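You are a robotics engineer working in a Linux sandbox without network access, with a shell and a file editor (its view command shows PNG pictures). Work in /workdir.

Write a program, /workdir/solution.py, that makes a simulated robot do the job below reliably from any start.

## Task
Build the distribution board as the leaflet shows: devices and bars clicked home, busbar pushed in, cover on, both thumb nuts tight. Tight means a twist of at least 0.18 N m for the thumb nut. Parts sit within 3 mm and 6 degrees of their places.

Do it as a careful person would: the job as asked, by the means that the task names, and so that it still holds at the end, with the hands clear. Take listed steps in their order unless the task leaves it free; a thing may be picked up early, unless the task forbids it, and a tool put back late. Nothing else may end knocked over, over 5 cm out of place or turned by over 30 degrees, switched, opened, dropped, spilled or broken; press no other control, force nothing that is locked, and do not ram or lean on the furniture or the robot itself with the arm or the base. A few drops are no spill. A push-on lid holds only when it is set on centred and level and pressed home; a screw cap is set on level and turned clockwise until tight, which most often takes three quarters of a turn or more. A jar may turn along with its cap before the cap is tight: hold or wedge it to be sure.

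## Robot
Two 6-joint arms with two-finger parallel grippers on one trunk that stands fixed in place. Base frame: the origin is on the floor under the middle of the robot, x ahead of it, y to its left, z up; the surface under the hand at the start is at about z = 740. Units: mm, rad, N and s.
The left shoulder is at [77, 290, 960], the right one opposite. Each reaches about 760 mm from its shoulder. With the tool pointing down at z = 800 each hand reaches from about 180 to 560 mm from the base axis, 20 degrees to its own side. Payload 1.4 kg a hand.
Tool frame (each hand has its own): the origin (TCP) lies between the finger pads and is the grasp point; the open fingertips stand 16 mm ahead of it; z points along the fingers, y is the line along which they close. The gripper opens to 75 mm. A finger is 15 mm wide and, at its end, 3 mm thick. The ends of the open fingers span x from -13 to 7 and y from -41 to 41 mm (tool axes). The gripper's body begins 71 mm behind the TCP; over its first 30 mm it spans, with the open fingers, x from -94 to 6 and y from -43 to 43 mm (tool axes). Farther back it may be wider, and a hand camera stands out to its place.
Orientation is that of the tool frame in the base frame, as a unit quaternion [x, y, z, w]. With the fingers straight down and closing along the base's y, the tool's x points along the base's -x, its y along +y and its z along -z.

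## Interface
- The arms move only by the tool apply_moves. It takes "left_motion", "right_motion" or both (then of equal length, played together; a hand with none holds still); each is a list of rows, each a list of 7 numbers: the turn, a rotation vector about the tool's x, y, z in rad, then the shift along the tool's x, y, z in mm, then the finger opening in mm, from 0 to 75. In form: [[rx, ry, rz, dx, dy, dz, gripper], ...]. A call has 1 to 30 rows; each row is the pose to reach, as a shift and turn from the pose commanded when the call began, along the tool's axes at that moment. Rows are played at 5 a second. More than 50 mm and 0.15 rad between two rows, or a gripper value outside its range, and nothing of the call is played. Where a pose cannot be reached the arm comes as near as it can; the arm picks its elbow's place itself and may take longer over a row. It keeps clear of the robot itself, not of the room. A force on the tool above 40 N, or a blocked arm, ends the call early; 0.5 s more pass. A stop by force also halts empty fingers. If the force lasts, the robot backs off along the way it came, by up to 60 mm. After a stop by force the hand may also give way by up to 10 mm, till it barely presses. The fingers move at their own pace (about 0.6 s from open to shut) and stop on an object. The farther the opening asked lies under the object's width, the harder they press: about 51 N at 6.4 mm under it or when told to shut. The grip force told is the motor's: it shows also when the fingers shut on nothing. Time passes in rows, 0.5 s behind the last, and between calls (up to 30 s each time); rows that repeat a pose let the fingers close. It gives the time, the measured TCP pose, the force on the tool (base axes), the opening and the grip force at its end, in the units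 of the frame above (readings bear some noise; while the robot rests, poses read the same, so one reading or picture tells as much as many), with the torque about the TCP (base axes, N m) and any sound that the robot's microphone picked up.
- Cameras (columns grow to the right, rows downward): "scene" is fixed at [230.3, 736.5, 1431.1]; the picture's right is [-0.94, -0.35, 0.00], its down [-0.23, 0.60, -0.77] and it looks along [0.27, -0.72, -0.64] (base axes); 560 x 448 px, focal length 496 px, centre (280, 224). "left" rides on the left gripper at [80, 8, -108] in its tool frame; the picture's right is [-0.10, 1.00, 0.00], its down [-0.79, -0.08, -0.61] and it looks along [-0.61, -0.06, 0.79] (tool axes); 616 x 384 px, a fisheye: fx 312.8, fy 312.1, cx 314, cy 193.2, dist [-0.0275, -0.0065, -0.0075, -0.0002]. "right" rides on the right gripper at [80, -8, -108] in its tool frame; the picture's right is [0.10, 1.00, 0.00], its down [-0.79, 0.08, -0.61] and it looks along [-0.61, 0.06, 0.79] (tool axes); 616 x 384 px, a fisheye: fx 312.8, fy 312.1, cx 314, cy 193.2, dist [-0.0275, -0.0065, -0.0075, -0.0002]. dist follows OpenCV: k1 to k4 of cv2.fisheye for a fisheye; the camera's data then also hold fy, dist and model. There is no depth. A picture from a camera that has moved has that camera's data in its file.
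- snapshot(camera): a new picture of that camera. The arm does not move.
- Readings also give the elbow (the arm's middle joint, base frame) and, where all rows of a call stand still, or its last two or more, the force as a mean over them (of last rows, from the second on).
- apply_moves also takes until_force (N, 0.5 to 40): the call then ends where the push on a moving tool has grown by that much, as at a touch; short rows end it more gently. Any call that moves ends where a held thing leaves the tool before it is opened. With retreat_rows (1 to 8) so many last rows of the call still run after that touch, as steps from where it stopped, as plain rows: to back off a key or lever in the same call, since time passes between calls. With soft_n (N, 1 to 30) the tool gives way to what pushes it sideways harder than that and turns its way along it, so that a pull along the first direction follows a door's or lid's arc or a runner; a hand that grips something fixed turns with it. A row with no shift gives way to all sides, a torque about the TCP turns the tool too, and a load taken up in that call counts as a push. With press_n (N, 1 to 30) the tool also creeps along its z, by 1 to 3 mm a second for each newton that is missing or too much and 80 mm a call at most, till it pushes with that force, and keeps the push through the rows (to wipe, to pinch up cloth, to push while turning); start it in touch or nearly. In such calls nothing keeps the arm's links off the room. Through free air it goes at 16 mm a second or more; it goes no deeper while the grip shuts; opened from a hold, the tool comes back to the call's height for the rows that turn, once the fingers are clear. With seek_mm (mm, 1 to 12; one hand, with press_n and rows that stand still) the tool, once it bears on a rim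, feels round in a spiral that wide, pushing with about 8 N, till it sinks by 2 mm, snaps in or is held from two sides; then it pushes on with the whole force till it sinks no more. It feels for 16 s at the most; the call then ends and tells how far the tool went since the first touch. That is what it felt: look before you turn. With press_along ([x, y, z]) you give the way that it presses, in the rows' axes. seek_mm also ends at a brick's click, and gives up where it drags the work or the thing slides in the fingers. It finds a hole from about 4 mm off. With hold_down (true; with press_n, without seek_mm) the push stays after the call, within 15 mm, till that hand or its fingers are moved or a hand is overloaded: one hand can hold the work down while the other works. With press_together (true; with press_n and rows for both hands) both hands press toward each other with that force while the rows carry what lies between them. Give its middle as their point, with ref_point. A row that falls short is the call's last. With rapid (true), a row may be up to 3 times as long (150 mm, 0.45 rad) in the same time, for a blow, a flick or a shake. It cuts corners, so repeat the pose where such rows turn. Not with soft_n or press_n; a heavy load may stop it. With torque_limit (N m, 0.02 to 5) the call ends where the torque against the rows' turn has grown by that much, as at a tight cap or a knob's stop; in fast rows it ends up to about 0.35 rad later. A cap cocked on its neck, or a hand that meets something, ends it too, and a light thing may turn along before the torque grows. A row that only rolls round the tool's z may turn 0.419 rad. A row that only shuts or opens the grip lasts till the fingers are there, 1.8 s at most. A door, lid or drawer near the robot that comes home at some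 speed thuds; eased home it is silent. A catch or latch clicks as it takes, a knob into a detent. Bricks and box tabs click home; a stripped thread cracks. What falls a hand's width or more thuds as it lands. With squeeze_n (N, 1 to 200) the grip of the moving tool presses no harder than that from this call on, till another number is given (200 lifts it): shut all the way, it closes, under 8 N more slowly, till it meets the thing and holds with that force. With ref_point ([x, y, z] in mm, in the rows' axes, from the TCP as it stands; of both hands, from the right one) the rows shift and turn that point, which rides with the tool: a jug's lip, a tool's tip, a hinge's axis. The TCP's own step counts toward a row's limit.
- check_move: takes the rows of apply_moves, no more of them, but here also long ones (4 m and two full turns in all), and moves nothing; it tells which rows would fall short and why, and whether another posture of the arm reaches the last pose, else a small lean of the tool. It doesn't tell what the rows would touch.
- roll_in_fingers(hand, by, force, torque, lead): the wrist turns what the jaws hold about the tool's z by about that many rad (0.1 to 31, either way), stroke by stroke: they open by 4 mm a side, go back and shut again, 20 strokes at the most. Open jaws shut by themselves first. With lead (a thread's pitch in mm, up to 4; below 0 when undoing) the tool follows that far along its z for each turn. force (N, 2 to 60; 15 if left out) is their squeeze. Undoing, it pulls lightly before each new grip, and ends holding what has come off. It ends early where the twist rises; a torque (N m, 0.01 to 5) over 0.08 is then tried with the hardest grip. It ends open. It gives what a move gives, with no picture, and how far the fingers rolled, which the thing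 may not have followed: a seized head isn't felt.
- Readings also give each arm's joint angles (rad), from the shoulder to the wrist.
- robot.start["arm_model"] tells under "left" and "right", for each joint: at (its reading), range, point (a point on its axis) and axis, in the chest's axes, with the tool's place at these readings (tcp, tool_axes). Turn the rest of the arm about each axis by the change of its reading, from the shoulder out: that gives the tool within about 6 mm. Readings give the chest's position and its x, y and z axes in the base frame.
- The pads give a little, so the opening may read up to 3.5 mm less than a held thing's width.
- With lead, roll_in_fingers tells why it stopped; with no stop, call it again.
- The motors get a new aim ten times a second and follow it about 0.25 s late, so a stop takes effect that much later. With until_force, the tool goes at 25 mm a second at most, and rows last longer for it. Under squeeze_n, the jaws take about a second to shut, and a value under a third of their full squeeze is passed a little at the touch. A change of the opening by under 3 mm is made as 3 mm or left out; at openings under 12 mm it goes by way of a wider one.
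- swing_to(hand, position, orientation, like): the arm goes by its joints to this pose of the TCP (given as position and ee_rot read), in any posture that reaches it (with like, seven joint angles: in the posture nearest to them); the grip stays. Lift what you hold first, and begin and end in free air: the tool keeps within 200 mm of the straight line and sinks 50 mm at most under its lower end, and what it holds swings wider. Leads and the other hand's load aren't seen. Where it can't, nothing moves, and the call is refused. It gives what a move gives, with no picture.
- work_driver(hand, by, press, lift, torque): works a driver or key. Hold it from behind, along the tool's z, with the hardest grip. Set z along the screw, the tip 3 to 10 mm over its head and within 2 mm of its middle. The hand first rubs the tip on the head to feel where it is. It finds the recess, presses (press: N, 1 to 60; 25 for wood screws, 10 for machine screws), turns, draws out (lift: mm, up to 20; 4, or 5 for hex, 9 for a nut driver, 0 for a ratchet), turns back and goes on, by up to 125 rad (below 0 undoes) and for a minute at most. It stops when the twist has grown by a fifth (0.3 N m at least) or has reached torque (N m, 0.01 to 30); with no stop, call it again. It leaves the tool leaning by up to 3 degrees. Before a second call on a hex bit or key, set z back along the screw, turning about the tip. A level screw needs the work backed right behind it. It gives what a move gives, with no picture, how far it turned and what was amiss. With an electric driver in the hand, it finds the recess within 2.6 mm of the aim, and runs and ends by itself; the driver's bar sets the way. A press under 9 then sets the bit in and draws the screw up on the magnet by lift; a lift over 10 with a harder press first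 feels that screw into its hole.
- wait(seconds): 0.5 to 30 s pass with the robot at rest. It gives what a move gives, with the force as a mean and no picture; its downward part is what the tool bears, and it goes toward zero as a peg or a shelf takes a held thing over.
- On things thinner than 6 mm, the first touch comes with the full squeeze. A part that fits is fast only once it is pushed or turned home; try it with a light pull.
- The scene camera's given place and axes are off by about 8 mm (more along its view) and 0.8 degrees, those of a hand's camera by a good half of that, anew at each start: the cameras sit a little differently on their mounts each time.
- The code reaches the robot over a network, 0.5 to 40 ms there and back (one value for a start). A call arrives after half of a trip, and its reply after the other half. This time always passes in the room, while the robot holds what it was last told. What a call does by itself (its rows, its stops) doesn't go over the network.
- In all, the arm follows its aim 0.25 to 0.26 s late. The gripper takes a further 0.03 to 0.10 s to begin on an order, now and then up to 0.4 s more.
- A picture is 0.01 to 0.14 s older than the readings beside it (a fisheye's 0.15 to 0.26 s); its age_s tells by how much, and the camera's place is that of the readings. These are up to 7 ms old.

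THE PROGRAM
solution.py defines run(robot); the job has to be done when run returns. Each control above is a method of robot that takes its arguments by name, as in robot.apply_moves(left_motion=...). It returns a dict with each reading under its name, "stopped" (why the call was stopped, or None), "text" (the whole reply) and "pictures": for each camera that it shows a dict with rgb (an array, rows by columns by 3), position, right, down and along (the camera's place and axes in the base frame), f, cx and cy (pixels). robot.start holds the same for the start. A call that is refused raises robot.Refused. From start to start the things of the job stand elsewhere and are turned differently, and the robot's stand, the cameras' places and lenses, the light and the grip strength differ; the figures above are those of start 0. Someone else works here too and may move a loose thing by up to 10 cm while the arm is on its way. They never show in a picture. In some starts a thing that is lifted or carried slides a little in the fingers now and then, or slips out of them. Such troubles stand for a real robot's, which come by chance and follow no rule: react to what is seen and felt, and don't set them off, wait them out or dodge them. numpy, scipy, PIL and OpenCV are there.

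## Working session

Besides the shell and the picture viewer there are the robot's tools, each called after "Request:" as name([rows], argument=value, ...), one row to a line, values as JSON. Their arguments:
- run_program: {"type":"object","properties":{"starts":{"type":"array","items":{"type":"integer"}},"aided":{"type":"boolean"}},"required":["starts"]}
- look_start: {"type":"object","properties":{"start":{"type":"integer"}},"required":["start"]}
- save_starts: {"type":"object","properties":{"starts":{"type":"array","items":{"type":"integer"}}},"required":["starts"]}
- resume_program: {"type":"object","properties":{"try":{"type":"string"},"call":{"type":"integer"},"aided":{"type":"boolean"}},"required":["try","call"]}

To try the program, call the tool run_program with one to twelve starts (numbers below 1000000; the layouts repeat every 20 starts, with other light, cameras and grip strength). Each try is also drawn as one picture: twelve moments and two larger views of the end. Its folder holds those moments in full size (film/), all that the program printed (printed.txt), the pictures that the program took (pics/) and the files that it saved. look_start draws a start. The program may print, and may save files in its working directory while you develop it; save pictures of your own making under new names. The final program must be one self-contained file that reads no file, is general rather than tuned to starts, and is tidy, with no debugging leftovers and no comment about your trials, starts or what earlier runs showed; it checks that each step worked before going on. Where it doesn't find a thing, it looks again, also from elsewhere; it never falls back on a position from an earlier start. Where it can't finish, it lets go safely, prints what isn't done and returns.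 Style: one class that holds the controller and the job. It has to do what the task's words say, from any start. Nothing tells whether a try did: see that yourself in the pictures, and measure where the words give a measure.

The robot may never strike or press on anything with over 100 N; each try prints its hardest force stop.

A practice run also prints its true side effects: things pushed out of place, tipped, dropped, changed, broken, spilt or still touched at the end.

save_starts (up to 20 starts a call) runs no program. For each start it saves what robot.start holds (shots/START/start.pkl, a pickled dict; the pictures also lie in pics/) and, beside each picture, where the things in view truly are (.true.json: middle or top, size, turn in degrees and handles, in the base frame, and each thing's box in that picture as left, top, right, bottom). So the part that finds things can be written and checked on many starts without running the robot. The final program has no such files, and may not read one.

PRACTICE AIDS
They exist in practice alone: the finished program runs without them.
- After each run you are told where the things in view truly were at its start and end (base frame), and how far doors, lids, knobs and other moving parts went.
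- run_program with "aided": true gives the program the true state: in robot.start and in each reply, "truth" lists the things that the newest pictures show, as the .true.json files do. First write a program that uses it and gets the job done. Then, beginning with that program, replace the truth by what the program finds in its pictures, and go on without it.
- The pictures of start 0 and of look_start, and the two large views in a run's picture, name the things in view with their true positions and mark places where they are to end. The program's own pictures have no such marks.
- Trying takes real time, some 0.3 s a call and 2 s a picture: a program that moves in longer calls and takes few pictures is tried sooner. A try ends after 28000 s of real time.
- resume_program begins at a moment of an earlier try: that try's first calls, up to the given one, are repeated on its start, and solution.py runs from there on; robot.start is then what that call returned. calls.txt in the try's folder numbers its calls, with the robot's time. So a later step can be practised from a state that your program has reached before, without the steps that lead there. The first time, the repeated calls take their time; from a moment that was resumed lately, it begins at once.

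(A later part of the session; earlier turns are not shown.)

```bash
cd /workdir; wc -l src/*.py; cat src/q_nuts.py
```

```text
   181 src/a_geom.py
   148 src/b_models.py
   252 src/c_vision.py
   233 src/d_arm.py
   303 src/e_detect.py
   118 src/f_hunt.py
   320 src/m_job.py
   117 src/n_find.py
   180 src/o_plan.py
   286 src/p_handle.py
    87 src/q_nuts.py
    75 src/r_job.py
     3 src/z_run.py
  2303 total
    # ---- thumb nuts

    def find_stud(self, arm, seat):
        """Feels the held nut onto its stud; tells whether it sank.

        The camera errs mostly along its line of sight, so the height of a first touch also tells the error sideways."""
        sight = inverse(seat)[:3, :3] @ (seat[:3, 3] + STUD_TOP * Z - (self.tool(arm) @ arm.mount)[:3, 3])
        slant = sight[:2] / sight[2]

        def place():
            return (inverse(seat) @ self.pose(arm))[:3, 3]

        def touch(spot, height):
            self.settle(arm, seat @ shift(*spot, height + 6), 0.9, tries=5)
            self.servo(arm, seat @ shift(*spot, height + 2))
            self.push(arm, seat @ shift(*spot, height - 3), -2 * Z)
            return place()[2]

        top = touch(2.5 * unit(slant)[::-1] * (1, -1), STUD_TOP)
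        centre = slant * (top + FLEX - STUD_TOP)
        self.log("NUT top", top, centre)  # dev
        for attempt in range(4 if abs(top - STUD_TOP) < 8 else 0):
            self.glide(arm, seat @ shift(*place()[:2], top + 7))
            touch(centre, top)
            drag = 1.0
            for count in range(10 + 5 * attempt):
                miss = place() - (*centre, top)
                self.log("  chord", count, miss, drag)  # dev
                if miss[2] < -1.8 or np.linalg.norm(miss[:2]) > 5.5:
                    break
                spot = centre + min(1.2 + 0.25 * count, 3.5) * np.array([np.cos(2.4 * count), np.sin(2.4 * count)])
                way = unit(spot - place()[:2])
                self.push(arm, seat @ shift(*spot, top), seat[:3, :3] @ np.r_[drag * way, -2.5], step=6.0)
                drag = np.clip(drag + 0.25 * (spot - place()[:2]) @ way, 0, 4.5)
            self.push(arm, seat @ shift(*place()[:2], top - 6), -4 * Z)
            if 4.5 < top - place()[2] < 9:
                self.push(arm, self.pose(arm), -Z)
                return True
        return False

    def stroke_ends(self, arm, seat):
        """How far, in degrees, the hand may turn about a stud: counterclockwise and clockwise."""
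        solids = self.obstacles()

        def free(degrees):
            tool = seat @ turn(Z, degrees) @ centred(arm.grip)
            return (slack(arm.chain, motor_angles(arm.chain, arm.errors, tool)) > 0.06
                    and np.isfinite(self.room_cost(arm, tool, arm.width, solids)))

        return [[0, *itertools.takewhile(free, range(0, 48 * step, step))][-1] for step in (5, -5)]

    def sweep(self, arm, seat, start, end, force=0):
        """Rows that turn the hand about a stud, bearing down on it."""
        return [self.bearing(arm, seat @ turn(Z, degrees), -force * Z)
                for degrees in np.linspace(start, end, int(abs(end - start) / 7.5) + 2)]

    def turn_nut(self, arm, seat, start, end, most):
        """Turns the held nut in strokes from one angle to another, by some degrees or till it resists. Gives the degrees."""
        way, turned, torque = np.sign(end - start), 0, 0
        while torque < TIGHT and turned < most and self.holding(arm):
            if arm.spin != end:
                step = min(abs(end - arm.spin), 3 if torque > 0.22 else 10 if turned > 5.5 * 360 else 52)
                self.play(arm, self.sweep(arm, seat, arm.spin, arm.spin + way * step, 3)[1:], 0)
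                arm.spin, turned, torque = arm.spin + way * step, turned + step, -way * self.read(arm, "ft_torque")[2]
                self.log("NUT step", turned, arm.spin, untwist(inverse(seat @ turn(Z, arm.spin)) @ self.pose(arm))[[0,1,2,5]] * [1,1,1,57.3], torque, self.read(arm, "width"), self.probe(arm, seat))  # dev
            else:
                rest = self.sweep(arm, seat, end, end)
                arm.grip, arm.spin = centred(arm.grip), start
                back = self.sweep(arm, seat, end, start)
                self.play(arm, rest + back[:1] + back + back[-1:] * 4, [0] * 2 + [arm.width + SPARE] * (len(back) + 2) + [0] * 3)
        return turned

    def screw_on(self, arm, seat):
        """Puts the held nut on its stud and turns it down; tells whether it is tight. One that will not run down is taken off."""
        if self.find_stud(arm, seat):
            arm.grip, arm.spin = inverse(seat) @ self.tool(arm), 0
            start, end = self.stroke_ends(arm, seat)
            start -= (start - end) % 45 * (start - end > 45)
            self.log("NUT ends", start, end)  # dev
            turned = self.turn_nut(arm, seat, start, end, 8 * 360 * (start - end > 15))
            if 4 * 360 < turned < 8 * 360 and arm.held:
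                self.let_go(arm)
                return True
            if 0 < turned < 8 * 360:
                self.turn_nut(arm, seat, end, start, turned + 180)
        self.glide(arm, shift(z=18) @ self.pose(arm))
        return False
```

View /workdir/tmp/a.png

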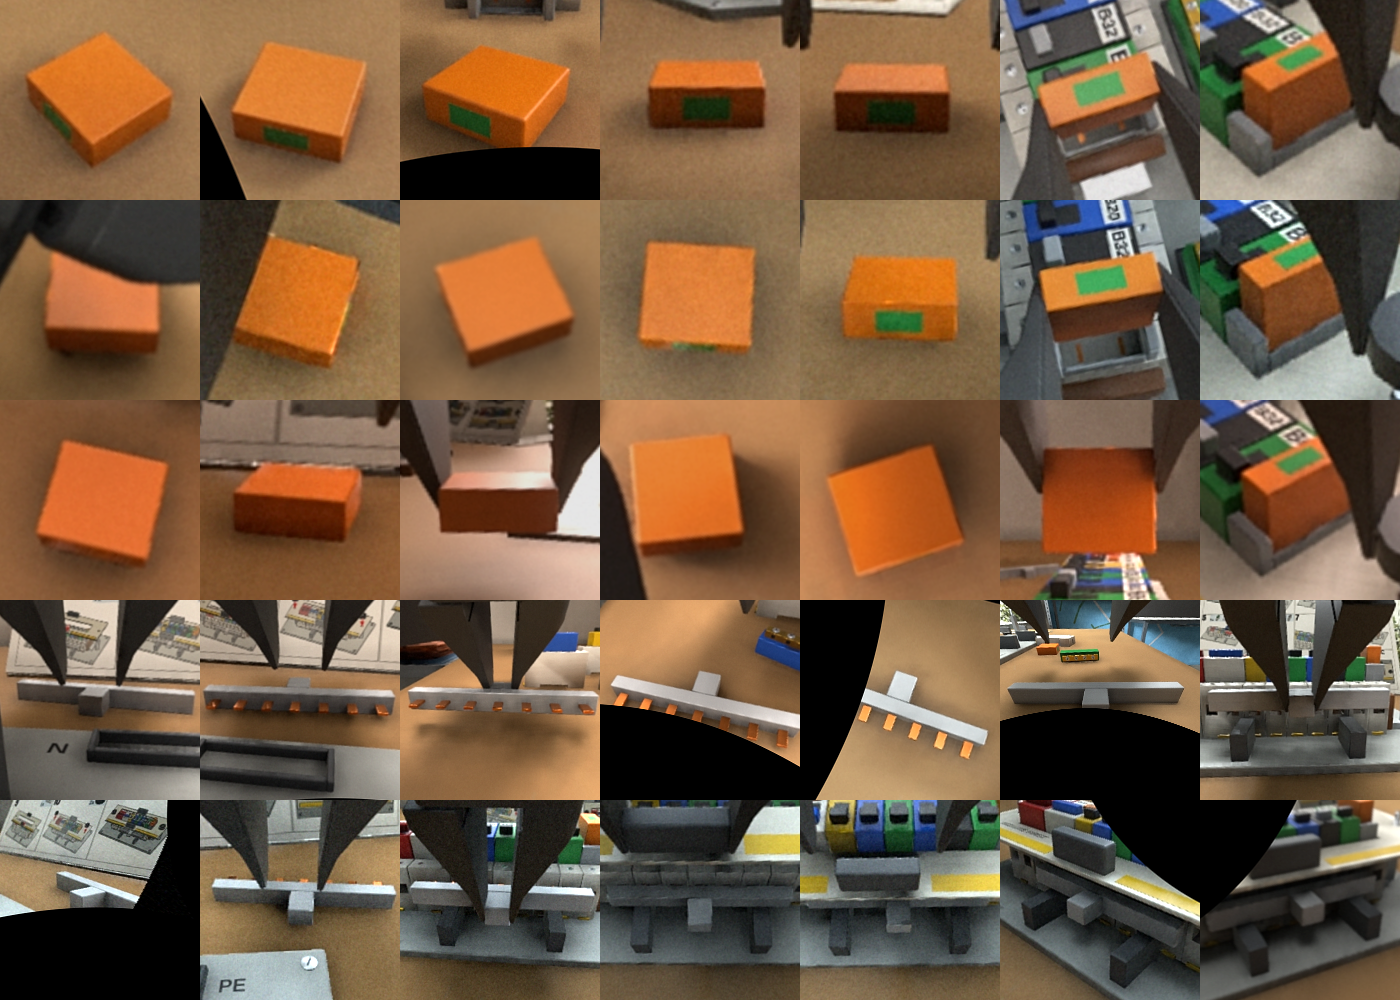

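```bash
cd /workdir; cat src/m_job.py
```

```text
# ---------------------------------------------------------------- the controller

DOWN = turn(Y, 180)
SKEWS = (0, -12, 12, -24, 24)  # degrees by which closing fingers may turn a part that is hard to reach
STRETCH = 138.0  # how far the aim may lie from the tool before the arm counts as blocked
FLEX = 0.8  # how far the arm bends, unseen by its readings, under a light touch
TIGHT = 0.52  # N m on a thumb nut: what is asked, and what the joints' friction may add to the reading
# Where the left hand takes pictures of the table: x, y, heading and lean. The right hand mirrors them.
STATIONS = [(280, 100, 0, 0), (280, 260, 0, 0), (520, 160, 90, 20), (560, 360, 120, 20), (260, 460, 15, 0),
            (400, 520, -60, 0), (440, 400, -90, 20), (520, 440, -90, 20), (560, 240, -120, 20)]
# How it looks at a place from several sides: the slopes of its line of sight, outward and sideways, and the distance.
LOOKS = [(0.6, 0.05, 350), (1.2, -0.1, 300), (0.65, 0.6, 300), (-0.1, 0.45, 290), (0.25, -0.3, 280), (0.75, -0.7, 280),
         (0, -0.8, 280), (-0.6, -0.2, 280), (-0.45, 0.8, 280), (1.1, 0.8, 300), (0.9, -0.3, 280), (1.5, 0.3, 320)]


def aimed_cameras(target, direction, distance, spins):
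    """Camera poses, at several spins, that look along a direction and show a target clear of the shut fingers."""
    ahead = unit(np.asarray(direction, float))
    across = unit(np.cross(ahead, Y if abs(ahead[1]) < 0.9 else X))
    sight = frame(np.c_[across, np.cross(ahead, across), ahead], target - distance * ahead)
    return np.array([sight @ turn(Z, spin) @ turn(X, -19) for spin in spins])


def behind_trunk(eyes, points):
    """Whether the top of the trunk hides points on the table."""
    edge, side, top = SHELF.high
    crossing = eyes + (points - eyes) * (eyes[..., 2:] - top) / np.maximum(eyes[..., 2:] - TABLE_TOP, 1)
    return (eyes[..., 2] > top) & (crossing[..., 0] < edge + 8) & (np.abs(crossing[..., 1]) < side)


def skewed(tools, degrees):
    """Tool poses turned about the upright through their pads."""
    turned = turn(Z, degrees) @ tools
    turned[..., :3, 3] += ((tools - turned) @ np.r_[PAD, 1])[..., :3]
    return turned


def centred(grip):
    """A grip on a thumb nut, moved to the middle of its rim."""
    return frame(grip[:3, :3], (0, 0, 12)) @ shift(*-PAD)


class BoardBuilder:
    """Drives the two arms and builds the distribution board."""

    def __init__(self, robot):
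        self.robot = robot
        self.reading = robot.start
        self.arms = [self.new_arm("right", -1), self.new_arm("left", 1)]
        self.board = shift(500, -50, TABLE_TOP + PLATE) @ turn(Z, -90)
        self.leaflet = (LEAFLET_STAND, shift(665, -50, TABLE_TOP))
        self.unsure = True
        self.loose = []
        self.lost = []
        self.mounted = []
        self.outline = None
        self.mishaps = []
        self.clicks = 0

    def new_arm(self, name, side):
        start = self.robot.start
        picture = start["pictures"][name]
        arm = Record(name=name, side=side, errors=np.zeros(len(ERROR_SPREAD)), sightings=[], held=None, grip=np.eye(4),
                     chain=chain_of(start["arm_model"][name], np.array(start["chest position"])), trim=np.zeros(6),
                     opening=min(start[name + "_width"], 75), lens=lens_of(picture), doubt=1.0, spin=0, parked=False)
        arm.aim = self.read_pose(arm)
        axes = np.transpose([picture[key] for key in ("right", "down", "along")])
        arm.mount = inverse(arm.aim) @ frame(axes, picture["position"])
        arm.balls = hand_balls(arm.mount[:3, 3])
        return arm

    # ---- readings

    def note(self, reply):
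        self.reading = {**self.reading, **reply}
        self.clicks += any(line.startswith("heard") and ("snap" in line or "click" in line) for line in reply["text"].splitlines())

    def read(self, arm, what):
        return np.array(self.reading[f"{arm.name}_{what}"], float)

    def read_pose(self, arm):
        return frame(Rotation.from_quat(self.read(arm, "ee_rot")).as_matrix(), self.read(arm, "position"))

    def slipped(self, arm):
        return arm.held is not None and not -5 < self.read(arm, "width") - arm.width < 2.5

    def angles(self, arm):
        return angles_of(arm.chain, self.read_pose(arm))

    def tool(self, arm):
        return true_pose(arm.chain, arm.errors, self.angles(arm))

    def pose(self, arm):
        """The pose of the held part, or else of the tool."""
        return self.tool(arm) @ inverse(arm.grip)

    def posture(self, arm, pose):
        """The motor angles that give the held part, or else the tool, a pose."""
        return motor_angles(arm.chain, arm.errors, pose @ arm.grip)

    # ---- moving

    def play(self, arm, path, openings=None, **options):
        """Plays rows of motor angles; tells whether they all ran. A hand that has lost its part stays where it is."""
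        if self.slipped(arm):
            return False
        lead = self.rows_along(arm, np.linspace(angles_of(arm.chain, arm.aim), path[0], 9), 46)[:-1]
        poses = tool_pose(arm.chain, np.vstack([lead, path]))
        openings = np.r_[[arm.opening] * len(lead), np.broadcast_to(arm.opening if openings is None else openings, len(path))]
        for first in range(0, len(poses), 24):
            batch = slice(first, first + 24)
            steps = untwist(inverse(arm.aim) @ poses[batch])
            rows = np.c_[steps[:, 3:], steps[:, :3], openings[batch]].tolist()
            self.note(self.robot.apply_moves(**{arm.name + "_motion": rows}, **options))
            arm.aim, arm.opening = poses[batch][-1], rows[-1][-1]
            self.log_move(arm, rows, options)  # dev
            if self.reading["stopped"] or "out of reach" in self.reading["text"]:
                arm.aim, arm.doubt = self.read_pose(arm), 1.0
                return False
        return True

    def hold(self, arm, rows=1, opening=None):
        return self.play(arm, [angles_of(arm.chain, arm.aim)] * rows, opening)

    def rows_along(self, arm, postures, step):
        """Spaces rows along a list of postures so that the tool goes about a step per row."""
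        poses = tool_pose(arm.chain, postures)
        moves = untwist(inverse(poses[:-1]) @ poses[1:])
        effort = np.maximum(np.linalg.norm(moves[:, :3], axis=1), 340 * np.linalg.norm(moves[:, 3:], axis=1)) / step
        total = np.r_[0, np.cumsum(effort + 1e-6)]
        marks = np.linspace(0, total[-1], int(total[-1]) + 2)[1:]
        return np.stack([np.interp(marks, total, column) for column in postures.T], 1)

    def aim_at(self, arm, angles, step=12.0, **options):
        return self.play(arm, self.rows_along(arm, np.linspace(angles_of(arm.chain, arm.aim), angles, 9), step), **options)

    def glide(self, arm, pose, step=12.0, **options):
        """Moves a short way, keeping the correction that the last settling found."""
        return self.aim_at(arm, self.posture(arm, pose) + arm.trim, step, **options)

    def servo(self, arm, pose):
        """Glides to a pose, corrects the aim for the joints' friction, and returns how far off the pose was."""
        if not self.glide(arm, pose):
            return np.full(3, 99.0)
        arm.trim = np.clip(arm.trim + 0.7 * (self.posture(arm, pose) - self.angles(arm)), -0.04, 0.04)
        self.log("servo", self.pose(arm)[:3, 3] - pose[:3, 3], untwist(inverse(pose) @ self.pose(arm))[3:] * 57.3)  # dev
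        return self.pose(arm)[:3, 3] - pose[:3, 3]

    def settle(self, arm, pose, tolerance, tries=6):
        """Moves a short way through free air, as closely as asked."""
        for _ in range(tries):
            miss = np.linalg.norm(self.servo(arm, pose) * (1, 1, 0.6))
            if not tolerance < miss < 50:
                break
        return miss < tolerance + 3

    def bearing(self, arm, pose, force, point=(0, 0, 0)):
        """The motor angles that aim for a pose, and so far beyond it that a point of what is carried exerts a force there."""
        angles = self.posture(arm, pose)
        return angles + aim_beyond(arm.chain, arm.errors, angles, carry(inverse(arm.grip), point), force)

    def push(self, arm, pose, force, point=(0, 0, 0), step=24.0):
        """Bears on something at a pose; tells whether the whole force could be had."""
        angles = self.posture(arm, pose) + arm.trim
        beyond = self.bearing(arm, pose, force, point) + arm.trim - angles
        stretch = apart(*tool_pose(arm.chain, np.array([angles, angles + beyond])))[0]
        beyond *= STRETCH / max(stretch, STRETCH)
        return self.aim_at(arm, np.clip(angles + beyond, *arm.chain.limits + [[0.02], [-0.02]]), step) and stretch < STRETCH

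    def furniture(self):
        unknown = [(CLUTTER, np.eye(4))] + [(HEAP, self.board)] * bool(self.lost)
        return [(TABLE, np.eye(4)), (TRUNK, np.eye(4)), self.leaflet] + unknown * self.unsure

    def fixtures(self, mounted=None):
        return [(BOARD, self.board)] + [(part.sort.form, self.board @ part.seat) for part in mounted or self.mounted]

    def things(self, without=None, mounted=None):
        return self.fixtures(mounted) + [(part.sort.form, part.pose) for part in self.loose if part is not without]

    def obstacles(self, without=None, mounted=None):
        return solids_of(self.furniture() + self.things(without, mounted))

    def gap(self, arm, angles, solids, balls):
        """The clearance of the arm, with balls that ride on its tool, at some motor angles."""
        return min(clearance(solids, carry_balls(true_pose(arm.chain, arm.errors, angles), balls)),
                   clearance(solids, arm_balls(arm.chain, angles + arm.errors[:6])))

    def riding_balls(self, arm, openings):
        """Balls on the hand, with its fingers at some openings, and on what it holds."""
        if not arm.held:
            return np.vstack([arm.balls] + [finger_balls(round(opening))[::3] for opening in openings])
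        points = carry(inverse(arm.grip), arm.held.sort.form.points[::4])
        return np.vstack([arm.balls, finger_balls(arm.width)[::3], np.c_[points, 0 * points[:, 0]]])

    def route(self, arm, goal, opening):
        """Postures that rise, cross over what is in the way and descend, with their clearances, or None."""
        start, solids = angles_of(arm.chain, arm.aim), self.obstacles()
        balls = [self.riding_balls(arm, openings) for openings in (np.linspace(arm.opening, opening, 4), [arm.opening], [opening])]
        ends = np.array([self.gap(arm, start, solids, balls[1]), self.gap(arm, goal, solids, balls[2])])
        heights = tool_pose(arm.chain, np.array([start, goal]))[:, 2, 3]
        for margin, rise in itertools.product((18, 8, 2.5) if ends[1] > 0 else (), (0, 20, 45, 75, 110, 150, 200, 260)):
            tops = [self.raised(arm, angles, heights.min() + rise - height) for angles, height in zip((start, goal), heights)]
            legs = [self.rows_along(arm, np.linspace(*leg, 21), 14) for leg in (tops, (start, tops[0]), (tops[1], goal))]
            room = []
            for leg, riding, needed in zip(legs, balls, [max(margin, 8), *np.minimum(ends - 2, margin)]):
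                room.append(list(itertools.takewhile(lambda gap: gap > needed,
                                                     (self.gap(arm, angles, solids, riding) for angles in leg))))
                if len(room[-1]) < len(leg):
                    break
            else:
                return [legs[1], legs[0], legs[2]], np.concatenate([room[1], room[0], room[2]])
        self.log("NO ROUTE", ends)  # dev
        return None

    def travel(self, arm, goal, opening=None):
        """Moves to a posture, slowly where it is tight; the fingers move only where they are clear.
        Tells whether the hand got there, with all that it held."""
        if arm.parked and not all(other.parked or self.park(other) for other in self.arms):
            return False
        opening = arm.opening if opening is None else opening
        route = self.route(arm, goal, opening)
        if route is None:
            return False
        (rising, crossing, sinking), room = route
        postures = np.vstack([angles_of(arm.chain, arm.aim), rising, crossing, sinking])
        steps = ndimage.minimum_filter1d(np.clip(2.4 * room - 10, 12, 42), 3)
        path = self.rows_along(arm, postures, steps)
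        risen, crossed = (np.abs(path - leg[-1]).sum(1).argmin() for leg in (rising, crossing))
        if opening != arm.opening:
            path = np.insert(path, [crossed] * max(0, 4 - crossed + risen), path[crossed], axis=0)
        arm.trim, arm.parked = np.zeros(6), False
        arrived = self.play(arm, path, np.where(np.arange(len(path)) > risen, opening, arm.opening))
        if arrived:
            self.trust_reading(arm)
        elif "robot's body" in self.reading["text"]:
            self.play(arm, [angles_of(arm.chain, shift(35) @ arm.aim)])
        return (arm.held is None or self.holding(arm)) and arrived

    def trust_reading(self, arm):
        """A stop leaves the commanded pose unknown; it is learnt again from the mean of readings in free air."""
        arm.aim = arm.aim @ twist(arm.doubt * untwist(inverse(arm.aim) @ self.read_pose(arm)))
        arm.doubt /= 1 + arm.doubt

    def raised(self, arm, angles, rise):
        """A posture with the tool higher up, drawn in and turned as far as the joints demand."""
        if rise <= 0:
            return angles
        pose = shift(z=rise) @ tool_pose(arm.chain, angles)
        inward = unit((arm.chain.foot - pose[:3, 3]) * (1, 1, 0))
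        for drawn in range(0, 200, 5):
            higher = angles_of(arm.chain, shift(*drawn * inward) @ pose)
            if higher[2] > 0.35:
                break
        return np.clip(higher, arm.chain.limits[0] + 0.04, arm.chain.limits[1] - 0.04)

    def park(self, arm):
        rest = motor_angles(arm.chain, arm.errors, shift(250, 470 * arm.side, 980) @ DOWN)
        arm.parked = arm.parked or any(self.travel(arm, rest) for _ in range(3))
        return arm.parked

    # ---- looking

    def snap(self, arm):
        """Takes a picture with a hand's camera, once the arm has come to rest."""
        for _ in range(3):
            before = self.read_pose(arm)
            if self.hold(arm) and apart(before, self.read_pose(arm))[0] < 1.2:
                break
        reply = self.robot.snapshot(camera=arm.name)
        self.note(reply)
        opening, camera = float(self.read(arm, "width")), self.tool(arm) @ arm.mount
        clear = gripper_mask(arm.lens, arm.mount, opening) & trunk_mask(arm.lens, camera)
        view = Record(arm=arm, lens=arm.lens, opening=opening, angles=self.angles(arm), camera=camera,
                      smooth=balanced(reply["pictures"][arm.name]["rgb"], clear), clear=clear)
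        self.log_view(view, reply)  # dev
        return view

    def look_at(self, arm, target, direction, distance):
        """Takes a picture of a point from a direction, at a distance or somewhat more; returns None where the arm cannot."""
        solids, balls = self.obstacles(), np.vstack([arm.balls, finger_balls(0)[::3]])
        for extra in (0, 50, 100):
            cameras = aimed_cameras(np.asarray(target, float), direction, distance + extra, range(0, 360, 12))
            postures = motor_angles(arm.chain, arm.errors, cameras @ inverse(arm.mount))
            postures = postures[(slack(arm.chain, postures) > 0.08) & ~behind_trunk(cameras[:, :3, 3], target)]
            for angles in sorted(postures, key=lambda posture: np.abs(posture - self.angles(arm)).max()):
                if self.gap(arm, angles, solids, balls) > 20 and self.travel(arm, angles, 0):
                    return self.snap(arm)
        return None

    def sight_board(self, view):
        """Finds the board in a view and refines the arms' calibration with it."""
        arm, best = view.arm, Record(score=0)
        guesses = [self.board] if arm.sightings else []
        for attempt in range(10):
            if attempt == len(guesses):
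                guesses += [view.camera @ turn(axis, degrees) @ inverse(view.camera) @ pose
                            for pose in rough_board_poses(view)[:2]
                            for axis, degrees in ((X, 0), (X, 1), (Y, 1), (X, -1), (Y, -1))]
            best = max(best, fit_pose([view], BOARD, guesses[attempt], (14, 10, 7, 5, 3, 2, 2)), key=lambda fit: fit.score)
            if best.score > 0.55:
                break
        self.log("board", arm.name, attempt, best.score, best.pose[:3, 3])  # dev
        if best.score < 0.5:
            return False
        spread = np.linalg.inv(best.firm) + np.linalg.inv(firmness(np.eye(4), 0.7, 0.1))
        arm.sightings.append((view.angles, inverse(view.camera) @ best.pose, np.linalg.cholesky(np.linalg.inv(spread)).T))
        self.board = calibrate(self.arms, self.board)
        return True

    def find_mount(self, arm):
        """Finds the camera's place on the hand, from pictures of the open and the shut fingers."""
        views = []
        for opening in (75, 0):
            self.travel(arm, motor_angles(arm.chain, arm.errors, shift(300, 400 * arm.side, 950) @ DOWN), opening)
            self.hold(arm, 3)
            views.append(self.snap(arm))
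            views[-1].clear = np.ones_like(views[-1].clear)
        nominal = arm.mount  # dev
        arm.mount, score = fit_mount(views, arm.mount)
        self.log("mount", arm.name, score, untwist(inverse(nominal) @ arm.mount) * [1, 1, 1, 57, 57, 57])  # dev
```

```bash
cd /workdir; cat src/p_handle.py src/r_job.py src/z_run.py
```

```text
    # ---- handling parts

    def best_fit(self, views, form, expected, starts, others, firm, enough):
        """Fits a shape from one start after another, till one of them shows enough of its edges."""
        best = Record(score=-1)
        for start in starts:
            best = max(best, fit_pose(views, form, start, (14, 10, 7, 5, 3, 2, 2), others, firm, expected), key=lambda fit: fit.score)
            if best.score > enough:
                break
        return best

    def refit(self, part, view, spread=15):
        """Fits a loose part, whose place is known within some millimetres, to a view."""
        starts = [shift(x, y) @ part.pose for x, y in itertools.product((0, -spread / 2, spread / 2), repeat=2)]
        return self.best_fit([view], part.sort.form, part.pose, starts, self.things(without=part),
                             leeway(part.sort, part.pose, spread, 10), 0.55)

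    def locate(self, part, view, spread=15):
        """The pose at which a view shows a loose part, or None if it is not there any more. A hidden part is taken on trust."""
        fit = self.refit(part, view, spread)
        gain, area = colour_gain(view, part.sort.form, fit.pose, self.things(without=part), 2)
        self.log("refit", part.sort.name, fit.score, gain / (area + 1), fit.count, fit.pose[:3, 3] - part.pose[:3, 3], apart(fit.pose, part.pose)[1])  # dev
        if fit.count < 20:
            return part.pose
        if credit(Record(edges=fit.score, colours=gain / (area + 1))) < 0.3 or gain < -0.25 * area:
            self.lose(part)
            return None
        part.pose = grounded(part.sort, fit.pose) if resting(part.sort, part.pose) else fit.pose
        return fit.pose

    def check_grip(self, view):
        """Finds how the part sits in the fingers."""
        arm = view.arm
        slides = [np.eye(4), shift(z=6), shift(x=6), shift(x=-6)] + [turn(Y, degrees) for degrees in (-10, 10, -22, 22)]
        starts = [self.tool(arm) @ shift(*PAD) @ slide @ shift(*-PAD) @ inverse(arm.grip) for slide in slides]
        firm = firmness(arm.grip @ shift(*PAD), (4, 0.4, 4), (1, 6, 1))
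        fit = self.best_fit([view], arm.held.sort.form, starts[0], starts, self.things(), firm, 0.5)
        self.log("grip", fit.score, fit.count, untwist(inverse(arm.grip) @ inverse(fit.pose) @ self.tool(arm)) * [1, 1, 1, 57, 57, 57])  # dev
        arm.grip = inverse(fit.pose) @ self.tool(arm)

    def holding(self, arm):
        """Tells whether a hand still holds its part; if not, that part counts as lost."""
        if self.slipped(arm):
            self.log("LOST", arm.held.sort.name, self.read(arm, "width"), arm.width)  # dev
            part, tool = arm.held, self.tool(arm)
            self.let_go(arm)
            self.lose(part)
            self.mishaps.append((arm, tool))
        return arm.held is not None

    def take_aim(self, part, move):
        """Brings the open hand before a loose part; gives the tool pose that takes it, or None if the move does not fit."""
        def tool_at(pose):
            return skewed(pose @ move.grip, move.skew)

        arm, planned = move.arm, tool_at(part.pose)
        sight = unit(middle_of(part) - (planned @ shift(z=-HOVER) @ arm.mount)[:3, 3])
        # A low camera hardly tells how far away a part is, so it looks from above first.
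        overview = sight[2] > -0.55 and self.look_at(arm, middle_of(part), 0.4 * sight - Z, 200)
        if overview and self.locate(part, overview) is None:
            return None
        hover = tool_at(part.pose) @ shift(z=-HOVER)
        if not self.travel(arm, self.posture(arm, hover), min(move.width + SPARE, 75)):
            return None
        seen = self.locate(part, self.snap(arm), 2 if overview else 15)
        if seen is None or np.greater(apart(tool_at(seen), hover @ shift(z=HOVER)), (16, 10)).any():
            return None
        cost = self.holding_cost(arm, tool_at(part.pose), move.width, self.obstacles(without=part))
        self.log("aim", cost, move.taking, apart(tool_at(part.pose), planned)[0])  # dev
        return tool_at(seen) if cost < move.taking + 4 or apart(tool_at(part.pose), planned)[0] < 3 else None

    def pick(self, part, move):
        """Takes a loose part; tells whether it is held."""
        arm, planned = move.arm, skewed(part.pose @ move.grip, move.skew)
        tool = self.take_aim(part, move)
        if tool is None:
            self.log("REPLAN")  # dev
            self.mishaps.append((arm, planned))
            return False
        arrived = (self.settle(arm, tool @ shift(z=-22), 1.6) and np.linalg.norm(self.servo(arm, tool @ shift(z=-8))) < 9
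                   and self.settle(arm, tool, 1.2, tries=3))
        if not arrived:
            self.log("BLOCKED PICK")  # dev
            self.mishaps.append((arm, planned))
            self.glide(arm, tool @ shift(z=-HOVER))
            return False
        off = untwist(inverse(tool) @ self.tool(arm))
        self.hold(arm, 2, 0)
        self.hold(arm, 2)
        arm.held, arm.grip, arm.width = part, move.grip @ twist(off * (1, 0, 1, 0, 1, 0)), move.width
        self.loose = [other for other in self.loose if other is not part]
        if self.holding(arm):
            self.glide(arm, shift(z=18) @ self.pose(arm))
        return self.holding(arm)

    def let_go(self, arm):
        """Eases off, opens the fingers and draws them back."""
        part, arm.held = arm.held, None
        part.pose, arm.grip = self.pose(arm), np.eye(4)
        self.aim_at(arm, self.angles(arm) + 0.5 * arm.trim, 25.0)
        tool = self.tool(arm)
        self.hold(arm, 2, min(max(arm.width, self.read(arm, "width")) + SPARE, 75))
        self.glide(arm, tool @ shift(z=-HOVER), 14.0)

    def set_down(self, arm, place):
        """Stands the held part on the table; tells whether the hand is free."""
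        part = arm.held
        arrived = self.travel(arm, self.posture(arm, shift(z=20) @ place))
        if arrived:
            self.check_grip(self.snap(arm))
        if not (arrived and np.isfinite(self.holding_cost(arm, shift(z=4) @ place @ arm.grip, arm.width, self.obstacles()))):
            self.mishaps.append((arm, place @ arm.grip))
            return arm.held is None
        self.settle(arm, shift(z=7) @ place, 2.0)
        self.push(arm, shift(z=-2) @ place, -3 * Z, step=4.0)
        self.log("down", untwist(inverse(place) @ self.pose(arm)) * [1, 1, 1, 57, 57, 57])  # dev
        if self.holding(arm):
            self.let_go(arm)
            self.loose.append(part)
            part.pose = grounded(part.sort, part.pose)
            if apart(part.pose, place)[1] > 15:
                self.lose(part)
        return True

    def put_back(self, arm):
        """Sets the held part down wherever that is easiest, tilted if it has turned too far in the fingers."""
        part, solids = arm.held, self.obstacles()
        level = self.free_places(part, ())[0]
        tilted = DOWN @ inverse(arm.grip)
        tilted = shift(*-carry(tilted, part.sort.middle)[:2], -carry(tilted, part.sort.form.corners)[..., 2].min()) @ tilted
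        places = np.concatenate([level, [shift(*carry(place, part.sort.middle)[:2], TABLE_TOP) @ turn(Z, 40 * k) @ tilted
                                         for k, place in enumerate(level)]])
        tools = places @ arm.grip
        costs = (self.reach_costs(arm, tools) + np.linalg.norm(tools[:, :3, 3] - self.tool(arm)[:3, 3], axis=1) / 200
                 + np.repeat((0, 15), len(level)) + [self.table_cost(tool, arm.width) for tool in tools])
        options = [(costs[k] + self.room_cost(arm, tools[k], arm.width, solids), k) for k in costs.argsort()[:80]]
        return any(self.set_down(arm, places[k]) for cost, k in sorted(options)[:2] if np.isfinite(cost))

    def drag(self, part):
        """Slides a part that is hard to take where it lies, with a fingertip on its top; tells whether it tried."""
        slide = self.plan_drag(part)
        if slide is None:
            return False
        arm, planned = slide.arm, middle_of(part)
        self.log("DRAG", part.sort.name, arm.name, planned, slide.way, slide.tool[:3, 2])  # dev
        arrived = self.travel(arm, self.posture(arm, shift(z=30) @ slide.tool @ shift(z=-20)), 0)
        seen = self.locate(part, self.snap(arm)) if arrived else None
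        if seen is None or np.linalg.norm(carry(seen, part.sort.middle) - planned) > 15:
            self.mishaps.append((arm, slide.tool))
            return True
        tool = shift(*carry(seen, part.sort.middle) - planned) @ slide.tool
        self.settle(arm, shift(z=8) @ tool, 1.5)
        self.push(arm, tool, -4 * Z, TIP)
        shares = np.linspace(0, 1, int(np.linalg.norm(slide.way) / 5))
        self.play(arm, [self.bearing(arm, shift(*share * slide.way) @ tool, -4 * Z, TIP) + arm.trim for share in shares])
        self.glide(arm, shift(z=30) @ self.tool(arm))
        part.pose = shift(*slide.way) @ part.pose
        self.lose(part)
        return True

    # ---- fitting parts

    def sight_assembly(self, view, others):
        """The pose of the board as one view finds it, which is the most exact for that hand near that place."""
        form = joined([(BOARD, np.eye(4))] + [(part.sort.form, part.seat) for part in self.mounted])
        others = others + [(part.sort.form, part.pose) for part in self.loose]
        starts = [shift(*view.camera[:3, :2] @ step) @ self.board for step in itertools.product((0, -6, 6), repeat=2)]
        fit = self.best_fit([view], form, self.board, starts, others, firmness(np.eye(4), 2.5, 0.3), 0.4)
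        self.log("local board", fit.score, fit.count, untwist(inverse(self.board) @ fit.pose) * [1, 1, 1, 57, 57, 57])  # dev
        return fit.pose

    def before(self, sort, seat, distance, aside=0.0):
        """The pose on the board of a part that is on its way into a seat."""
        return shift(*aside * sort.entry.aside - distance * sort.entry.way) @ seat

    def stand_by(self, arm, seat):
        """The posture in which a held part waits near its seat for the last look."""
        sort, solids, balls = arm.held.sort, self.obstacles(), self.riding_balls(arm, ())
        postures = [self.posture(arm, self.board @ self.before(sort, seat, sort.entry.lead + extra, aside))
                    for extra, aside in ((5, 14), (5, 9), (17, 14), (17, 9), (32, 9))]
        return max(postures, key=lambda angles: min(self.gap(arm, angles, solids, balls), 9, 200 * slack(arm.chain, angles)))

    def ease_in(self, arm, board, seat):
        """Creeps up to a seat, and enters it only once the part is in line."""
        sort = arm.held.sort
        way, depth = board[:3, :3] @ sort.entry.way, sort.entry.depth
        self.settle(arm, board @ self.before(sort, seat, sort.entry.lead, 5), 1.5, tries=4)
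        for distance in np.arange(sort.entry.lead - 5, depth + 7, -5):
            self.servo(arm, board @ self.before(sort, seat, distance, 5))
        distance = depth + 6.0
        while distance > depth - 4:
            miss = self.servo(arm, board @ self.before(sort, seat, distance, 0.3))
            distance -= 2.2 if np.linalg.norm(np.cross(miss, way)) < 0.9 or distance < depth + 1 else 0.6
        for distance in np.arange(distance - 2, 0, -5):
            self.servo(arm, board @ self.before(sort, seat, distance))

    def drive(self, arm, pose, way, forces, point=(0, 0, 0)):
        """Pushes harder and harder till something clicks, then eases off; tells whether it did."""
        clicks = self.clicks
        for force in forces:
            whole = self.push(arm, pose, force * way, point)
            self.log("PUSH", force, untwist(inverse(pose) @ self.pose(arm)) * [1, 1, 1, 57, 57, 57])  # dev
            if self.clicks > clicks or not whole:
                break
        self.push(arm, pose, 2 * way, point)
        return self.clicks > clicks

    def inspect(self, arm, part, seat):
        """Looks at a part that should be in its seat; tells whether it is, and the board's pose."""
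        view = self.snap(arm)
        board = self.sight_assembly(view, [(part.sort.form, self.board @ seat)])
        others = [(form, board @ inverse(self.board) @ pose) for form, pose in self.fixtures()]
        starts = [board @ self.before(part.sort, seat, distance) for distance in (0, 5, part.sort.entry.depth)]
        fit = self.best_fit([view], part.sort.form, starts[0], starts, others, firmness(np.eye(4), 4, 3), 0.5)
        self.log("INSPECT", part.sort.name, fit.score, fit.count, untwist(inverse(board @ seat) @ fit.pose) * [1, 1, 1, 57, 57, 57])  # dev
        part.pose = self.board @ inverse(board) @ fit.pose
        return fit.score > 0.25 and np.less(apart(fit.pose, board @ seat), (3.2, 5)).all(), board

    def press_home(self, part, seat, board):
        """Presses a part that lies in its seat with shut fingers; tells whether it clicked."""
        way, spot = board[:3, :3] @ part.sort.entry.way, carry(board @ seat, part.sort.entry.button)
        solids = solids_of(self.furniture() + self.things() + [(part.sort.form, self.board @ seat)])
        best = self.fingertip([carry(self.board @ seat, part.sort.entry.button)], way, solids)
        self.log("PRESS", best.cost, best.cost < 99 and (best.arm.name, best.tool[:3, 2]))  # dev
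        if not np.isfinite(best.cost):
            return False
        arm, tool = best.arm, shift(*spot) @ best.tool
        self.loose.append(part)
        away = shift(*-14 * way) @ tool @ shift(z=-10)
        arrived = self.travel(arm, self.posture(arm, away), 0)
        self.loose.pop()
        if not arrived:
            self.mishaps.append((arm, tool))
            return False
        tool = self.sight_assembly(self.snap(arm), [(part.sort.form, part.pose)]) @ inverse(board) @ tool
        self.settle(arm, shift(*-5 * way) @ tool, 1.0)
        self.servo(arm, tool)
        clicked = self.drive(arm, tool, unit(2 * way + tool[:3, 2]), (6, 14, 20, 24, 28, 32), TIP)
        self.glide(arm, away)
        return clicked

    def push_in(self, arm, board, seat):
        """Pushes the held part into a seat, and tells whether it is home; one that sticks is drawn back."""
        part, sort, clicks = arm.held, arm.held.sort, self.clicks
        self.ease_in(arm, board, seat)
        way, snug = board[:3, :3] @ sort.entry.way, board[:3, :3] @ sort.entry.snug
        if snug.any():
            self.push(arm, board @ seat, 0.5 * way + 4 * snug, step=8.0)
        self.push(arm, board @ seat, 5 * way + 2 * snug)
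        short = (board @ seat - self.pose(arm))[:3, 3] @ way
        self.log("SHORT", short)  # dev
        self.checkpoint("in", arm=arm, seat=seat, board=board)  # dev
        forces = (9,) if sort.entry.button is None else (10, 15, 19, 23, 27)
        clicked = self.clicks > clicks or short < 7 and self.drive(arm, board @ seat, way, forces)
        short = (board @ seat - self.pose(arm))[:3, 3] @ way
        self.log("SHORT", short, clicked)  # dev
        if not self.holding(arm):
            return False
        if not clicked and short > 3.5:
            self.glide(arm, board @ self.before(sort, seat, sort.entry.lead + 5, 2))
            return False
        self.let_go(arm)
        placed, board = self.inspect(arm, part, seat)
        if clicked or placed and (sort.entry.button is None or any(self.press_home(part, seat, board) for _ in range(2))):
            return True
        self.loose.append(part)
        return False

    def install(self, arm, seat):
        """Brings the held part into a seat, in up to three goes."""
        part = arm.held
        for _ in range(3):
            if not (self.holding(arm) and self.travel(arm, self.stand_by(arm, seat))):
                break
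            view = self.snap(arm)
            self.check_grip(view)
            board = self.sight_assembly(view, [(part.sort.form, self.pose(arm))])
            hand = carry_balls(self.board @ seat @ arm.grip, np.vstack([arm.balls, finger_balls(arm.width)]))
            if clearance(self.obstacles(), hand) < -1.5:
                self.log("GRIP WONT DO")  # dev
                break
            if self.screw_on(arm, board @ seat) if part.sort is NUT else self.push_in(arm, board, seat):
                part.seat = seat
                self.mounted.append(part)
                return
        self.mishaps.append((arm, self.board @ seat @ arm.grip))
    # ---- the job

    def seat_of(self, part):
        return next(seat for sort, seat in LEAFLET[len(self.mounted):] if sort is part.sort)

    def advance(self, part, aside=False, shunned=()):
        """Makes one move that brings a part nearer to its seat; tells whether there was any to make."""
        move = self.plan(part, self.seat_of(part), aside, shunned)
        if not move.taking < 8 and len(shunned) < 2:
            for other in self.in_the_way(part):
                if not any(other is spared for spared in shunned) and self.advance(other, True, (*shunned, part)):
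                    return True
        if not (move.taking < 10 and np.isfinite(move.cost)) and self.drag(part):
            return True
        if not np.isfinite(move.cost):
            self.log("NONE", part.sort.name)  # dev
            return False
        self.log_plan(part, move)  # dev
        if self.pick(part, move):
            if move.place is None:
                self.install(move.arm, move.seat)
            else:
                self.set_down(move.arm, move.place)
        return True

    def part_to_clear(self):
        """A loose part that lies awry, or that the growing assembly would hide, or None."""
        for part in self.loose:
            if not part.cleared:
                now, later = (self.grip_costs(part.sort, part.pose, solids_of(self.furniture() + self.fixtures(mounted))).min()
                              for mounted in (self.mounted, self.mounted_before(part.sort, self.seat_of(part))))
                if later > min(now + 0.7, 5) or not resting(part.sort, part.pose):
                    return part
                part.cleared = True
        return None

    def next_part(self):
        """The part for the leaflet's next step: one that was left on the board, or else the easiest to take."""
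        return min(self.needed(), key=lambda part: (resting(part.sort, part.pose),
                                                    self.grip_costs(part.sort, part.pose, self.obstacles(part)).min()))

    def build(self):
        """Works through the leaflet, till it is done or one step has taken too many tries."""
        tries = 0
        while len(self.mounted) < len(LEAFLET) and tries < 28:
            count = len(self.mounted)
            self.checkpoint("step")  # dev
            if not all(any(self.put_back(arm) for _ in range(3)) for arm in self.arms if arm.held):
                break
            self.find_missing()
            if not self.needed():
                break
            part = self.part_to_clear() if tries < 14 else None
            if part:
                self.log("EARLY", part.sort.name)  # dev
                pose = part.pose
                part.cleared = not self.advance(part, True) or apart(pose, part.pose)[0] > 50
            elif not self.advance(part := self.next_part()):
                self.lose(part)
                tries += 6
            tries = tries + 1 if len(self.mounted) == count else 0

    def work(self):
        """Does the job, takes the hands clear, and tells what is not done."""
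        try:
            self.look_round()
            self.build()
        except self.robot.Refused as refusal:
            print("The robot refused a move:", refusal)
        for arm in self.readiest_arms():
            if arm.held:
                self.put_back(arm)
            self.park(arm)
        for sort, _ in LEAFLET[len(self.mounted):]:
            print("Not done:", sort.name)
def run(robot):
    robot = Counting(robot)  # dev
    BoardBuilder(robot).work()
```

```bash
cd /workdir; cat dev/nuts.py; ls runs 2>/dev/null | tail -20; ls; python dev/nuts.py 034 035 2>&1 | head -70
```

```text
import glob,re,sys
for f in sorted(g for a in sys.argv[1:] for g in glob.glob('/workdir/runs/%s*/log.txt'%a)):
    cur=None; out=[]
    for l in open(f):
        w=l.split()
        if w[1:3]==['NUT','ends']: cur=[]; out.append((w[3],w[4],cur))
        if w[1:3]==['NUT','step']:
            r=l.split(']')[1].split(); cur.append((float(w[3]),float(r[0]),float(r[1])))
    print(f.split('/')[3],' | '.join('%s..%s end %d tq %.2f early max %.2f min %.2f w %.1f-%.1f'%(a,b,c[-1][0],c[-1][1],max([t for n,t,_ in c if n<2000]),min([t for n,t,_ in c]),min(x[2] for x in c),max(x[2] for x in c)) for a,b,c in out if c))
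032_start220
032_start225
032_start231
032_start232
033_start222
033_start229
033_start234
033_start236
034_start241
034_start242
034_start244
034_start246
035_start247
035_start248
035_start249
035_start250
035_start252
035_start253
035_start254
035_start255
dev
pics
runs
shots
solution.py
src
start0
tmp
034_start241 90..-135 end 2208 tq 0.46 early max 0.13 min -0.02 w 23.2-23.6 | 55..-125 end 2203 tq 0.59 early max 0.07 min -0.03 w 23.2-23.6
034_start242 120..-105 end 2183 tq 0.49 early max 0.09 min -0.03 w 23.0-24.5 | 65..-115 end 2317 tq 0.46 early max 0.13 min -0.01 w 23.0-24.0
034_start244 70..-110 end 2212 tq 0.50 early max 0.21 min -0.02 w 23.0-23.4 | 85..-95 end 2210 tq 0.46 early max 0.09 min -0.01 w 23.0-23.4
034_start246 85..-140 end 2340 tq 0.45 early max 0.15 min -0.04 w 22.9-24.5 | 100..-125 end 2209 tq 0.50 early max 0.09 min -0.05 w 23.0-23.9
035_start247 125..-100 end 2202 tq 0.56 early max 0.22 min -0.06 w 23.1-23.5 | 65..-115 end 2223 tq 0.57 early max 0.17 min -0.04 w 23.1-24.6
035_start248 115..-110 end 658 tq -0.00 early max 0.07 min -0.02 w 23.9-24.4 | 115..-110 end 2220 tq 0.56 early max 0.26 min -0.01 w 23.1-23.2 | 100..-125 end 2230 tq 0.57 early max 0.11 min -0.04 w 23.1-24.6
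035_start249 90..-135 end 606 tq 0.04 early max 0.10 min -0.02 w 23.2-24.3 | 85..-140 end 2213 tq 0.55 early max 0.21 min -0.01 w 23.2-23.2 | 60..-120 end 2208 tq 0.60 early max 0.08 min -0.02 w 23.2-23.2
035_start250 75..-105 end 672 tq 0.02 early max 0.11 min -0.02 w 24.4-24.6 | 75..-105 end 2216 tq 0.57 early max 0.20 min -0.02 w 23.0-24.1 | 60..-120 end 2214 tq 0.63 early max 0.09 min -0.04 w 23.0-23.8
035_start252 70..-65 end 644 tq -0.01 early max 0.07 min -0.05 w 23.0-23.5 | 70..-65 end 2208 tq 0.67 early max 0.11 min -0.07 w 23.0-23.2 | 115..-110 end 110 tq 0.04 early max 0.04 min -0.02 w 24.6-24.6 | 75..-105 end 105 tq -0.01 early max 0.01 min -0.01 w 24.0-24.0 | 35..-55 end 2248 tq 0.52 early max 0.08 min -0.02 w 23.0-24.0
035_start253 80..-100 end 100 tq 0.03 early max 0.03 min -0.01 w 22.9-22.9 | 80..-100 end 2209 tq 0.56 early max 0.11 min -0.03 w 22.9-23.3 | 105..-120 end 2230 tq 0.61 early max 0.14 min -0.02 w 22.9-24.8
035_start254 80..-100 end 2217 tq 0.57 early max 0.07 min -0.04 w 23.1-23.1 | 70..-110 end 2223 tq 0.56 early max 0.09 min -0.05 w 23.1-24.9
035_start255 125..-100 end 2210 tq 0.67 early max 0.10 min -0.01 w 23.2-23.4 | 105..-120 end 2204 tq 0.55 early max 0.10 min 0.00 w 23.2-23.4
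```

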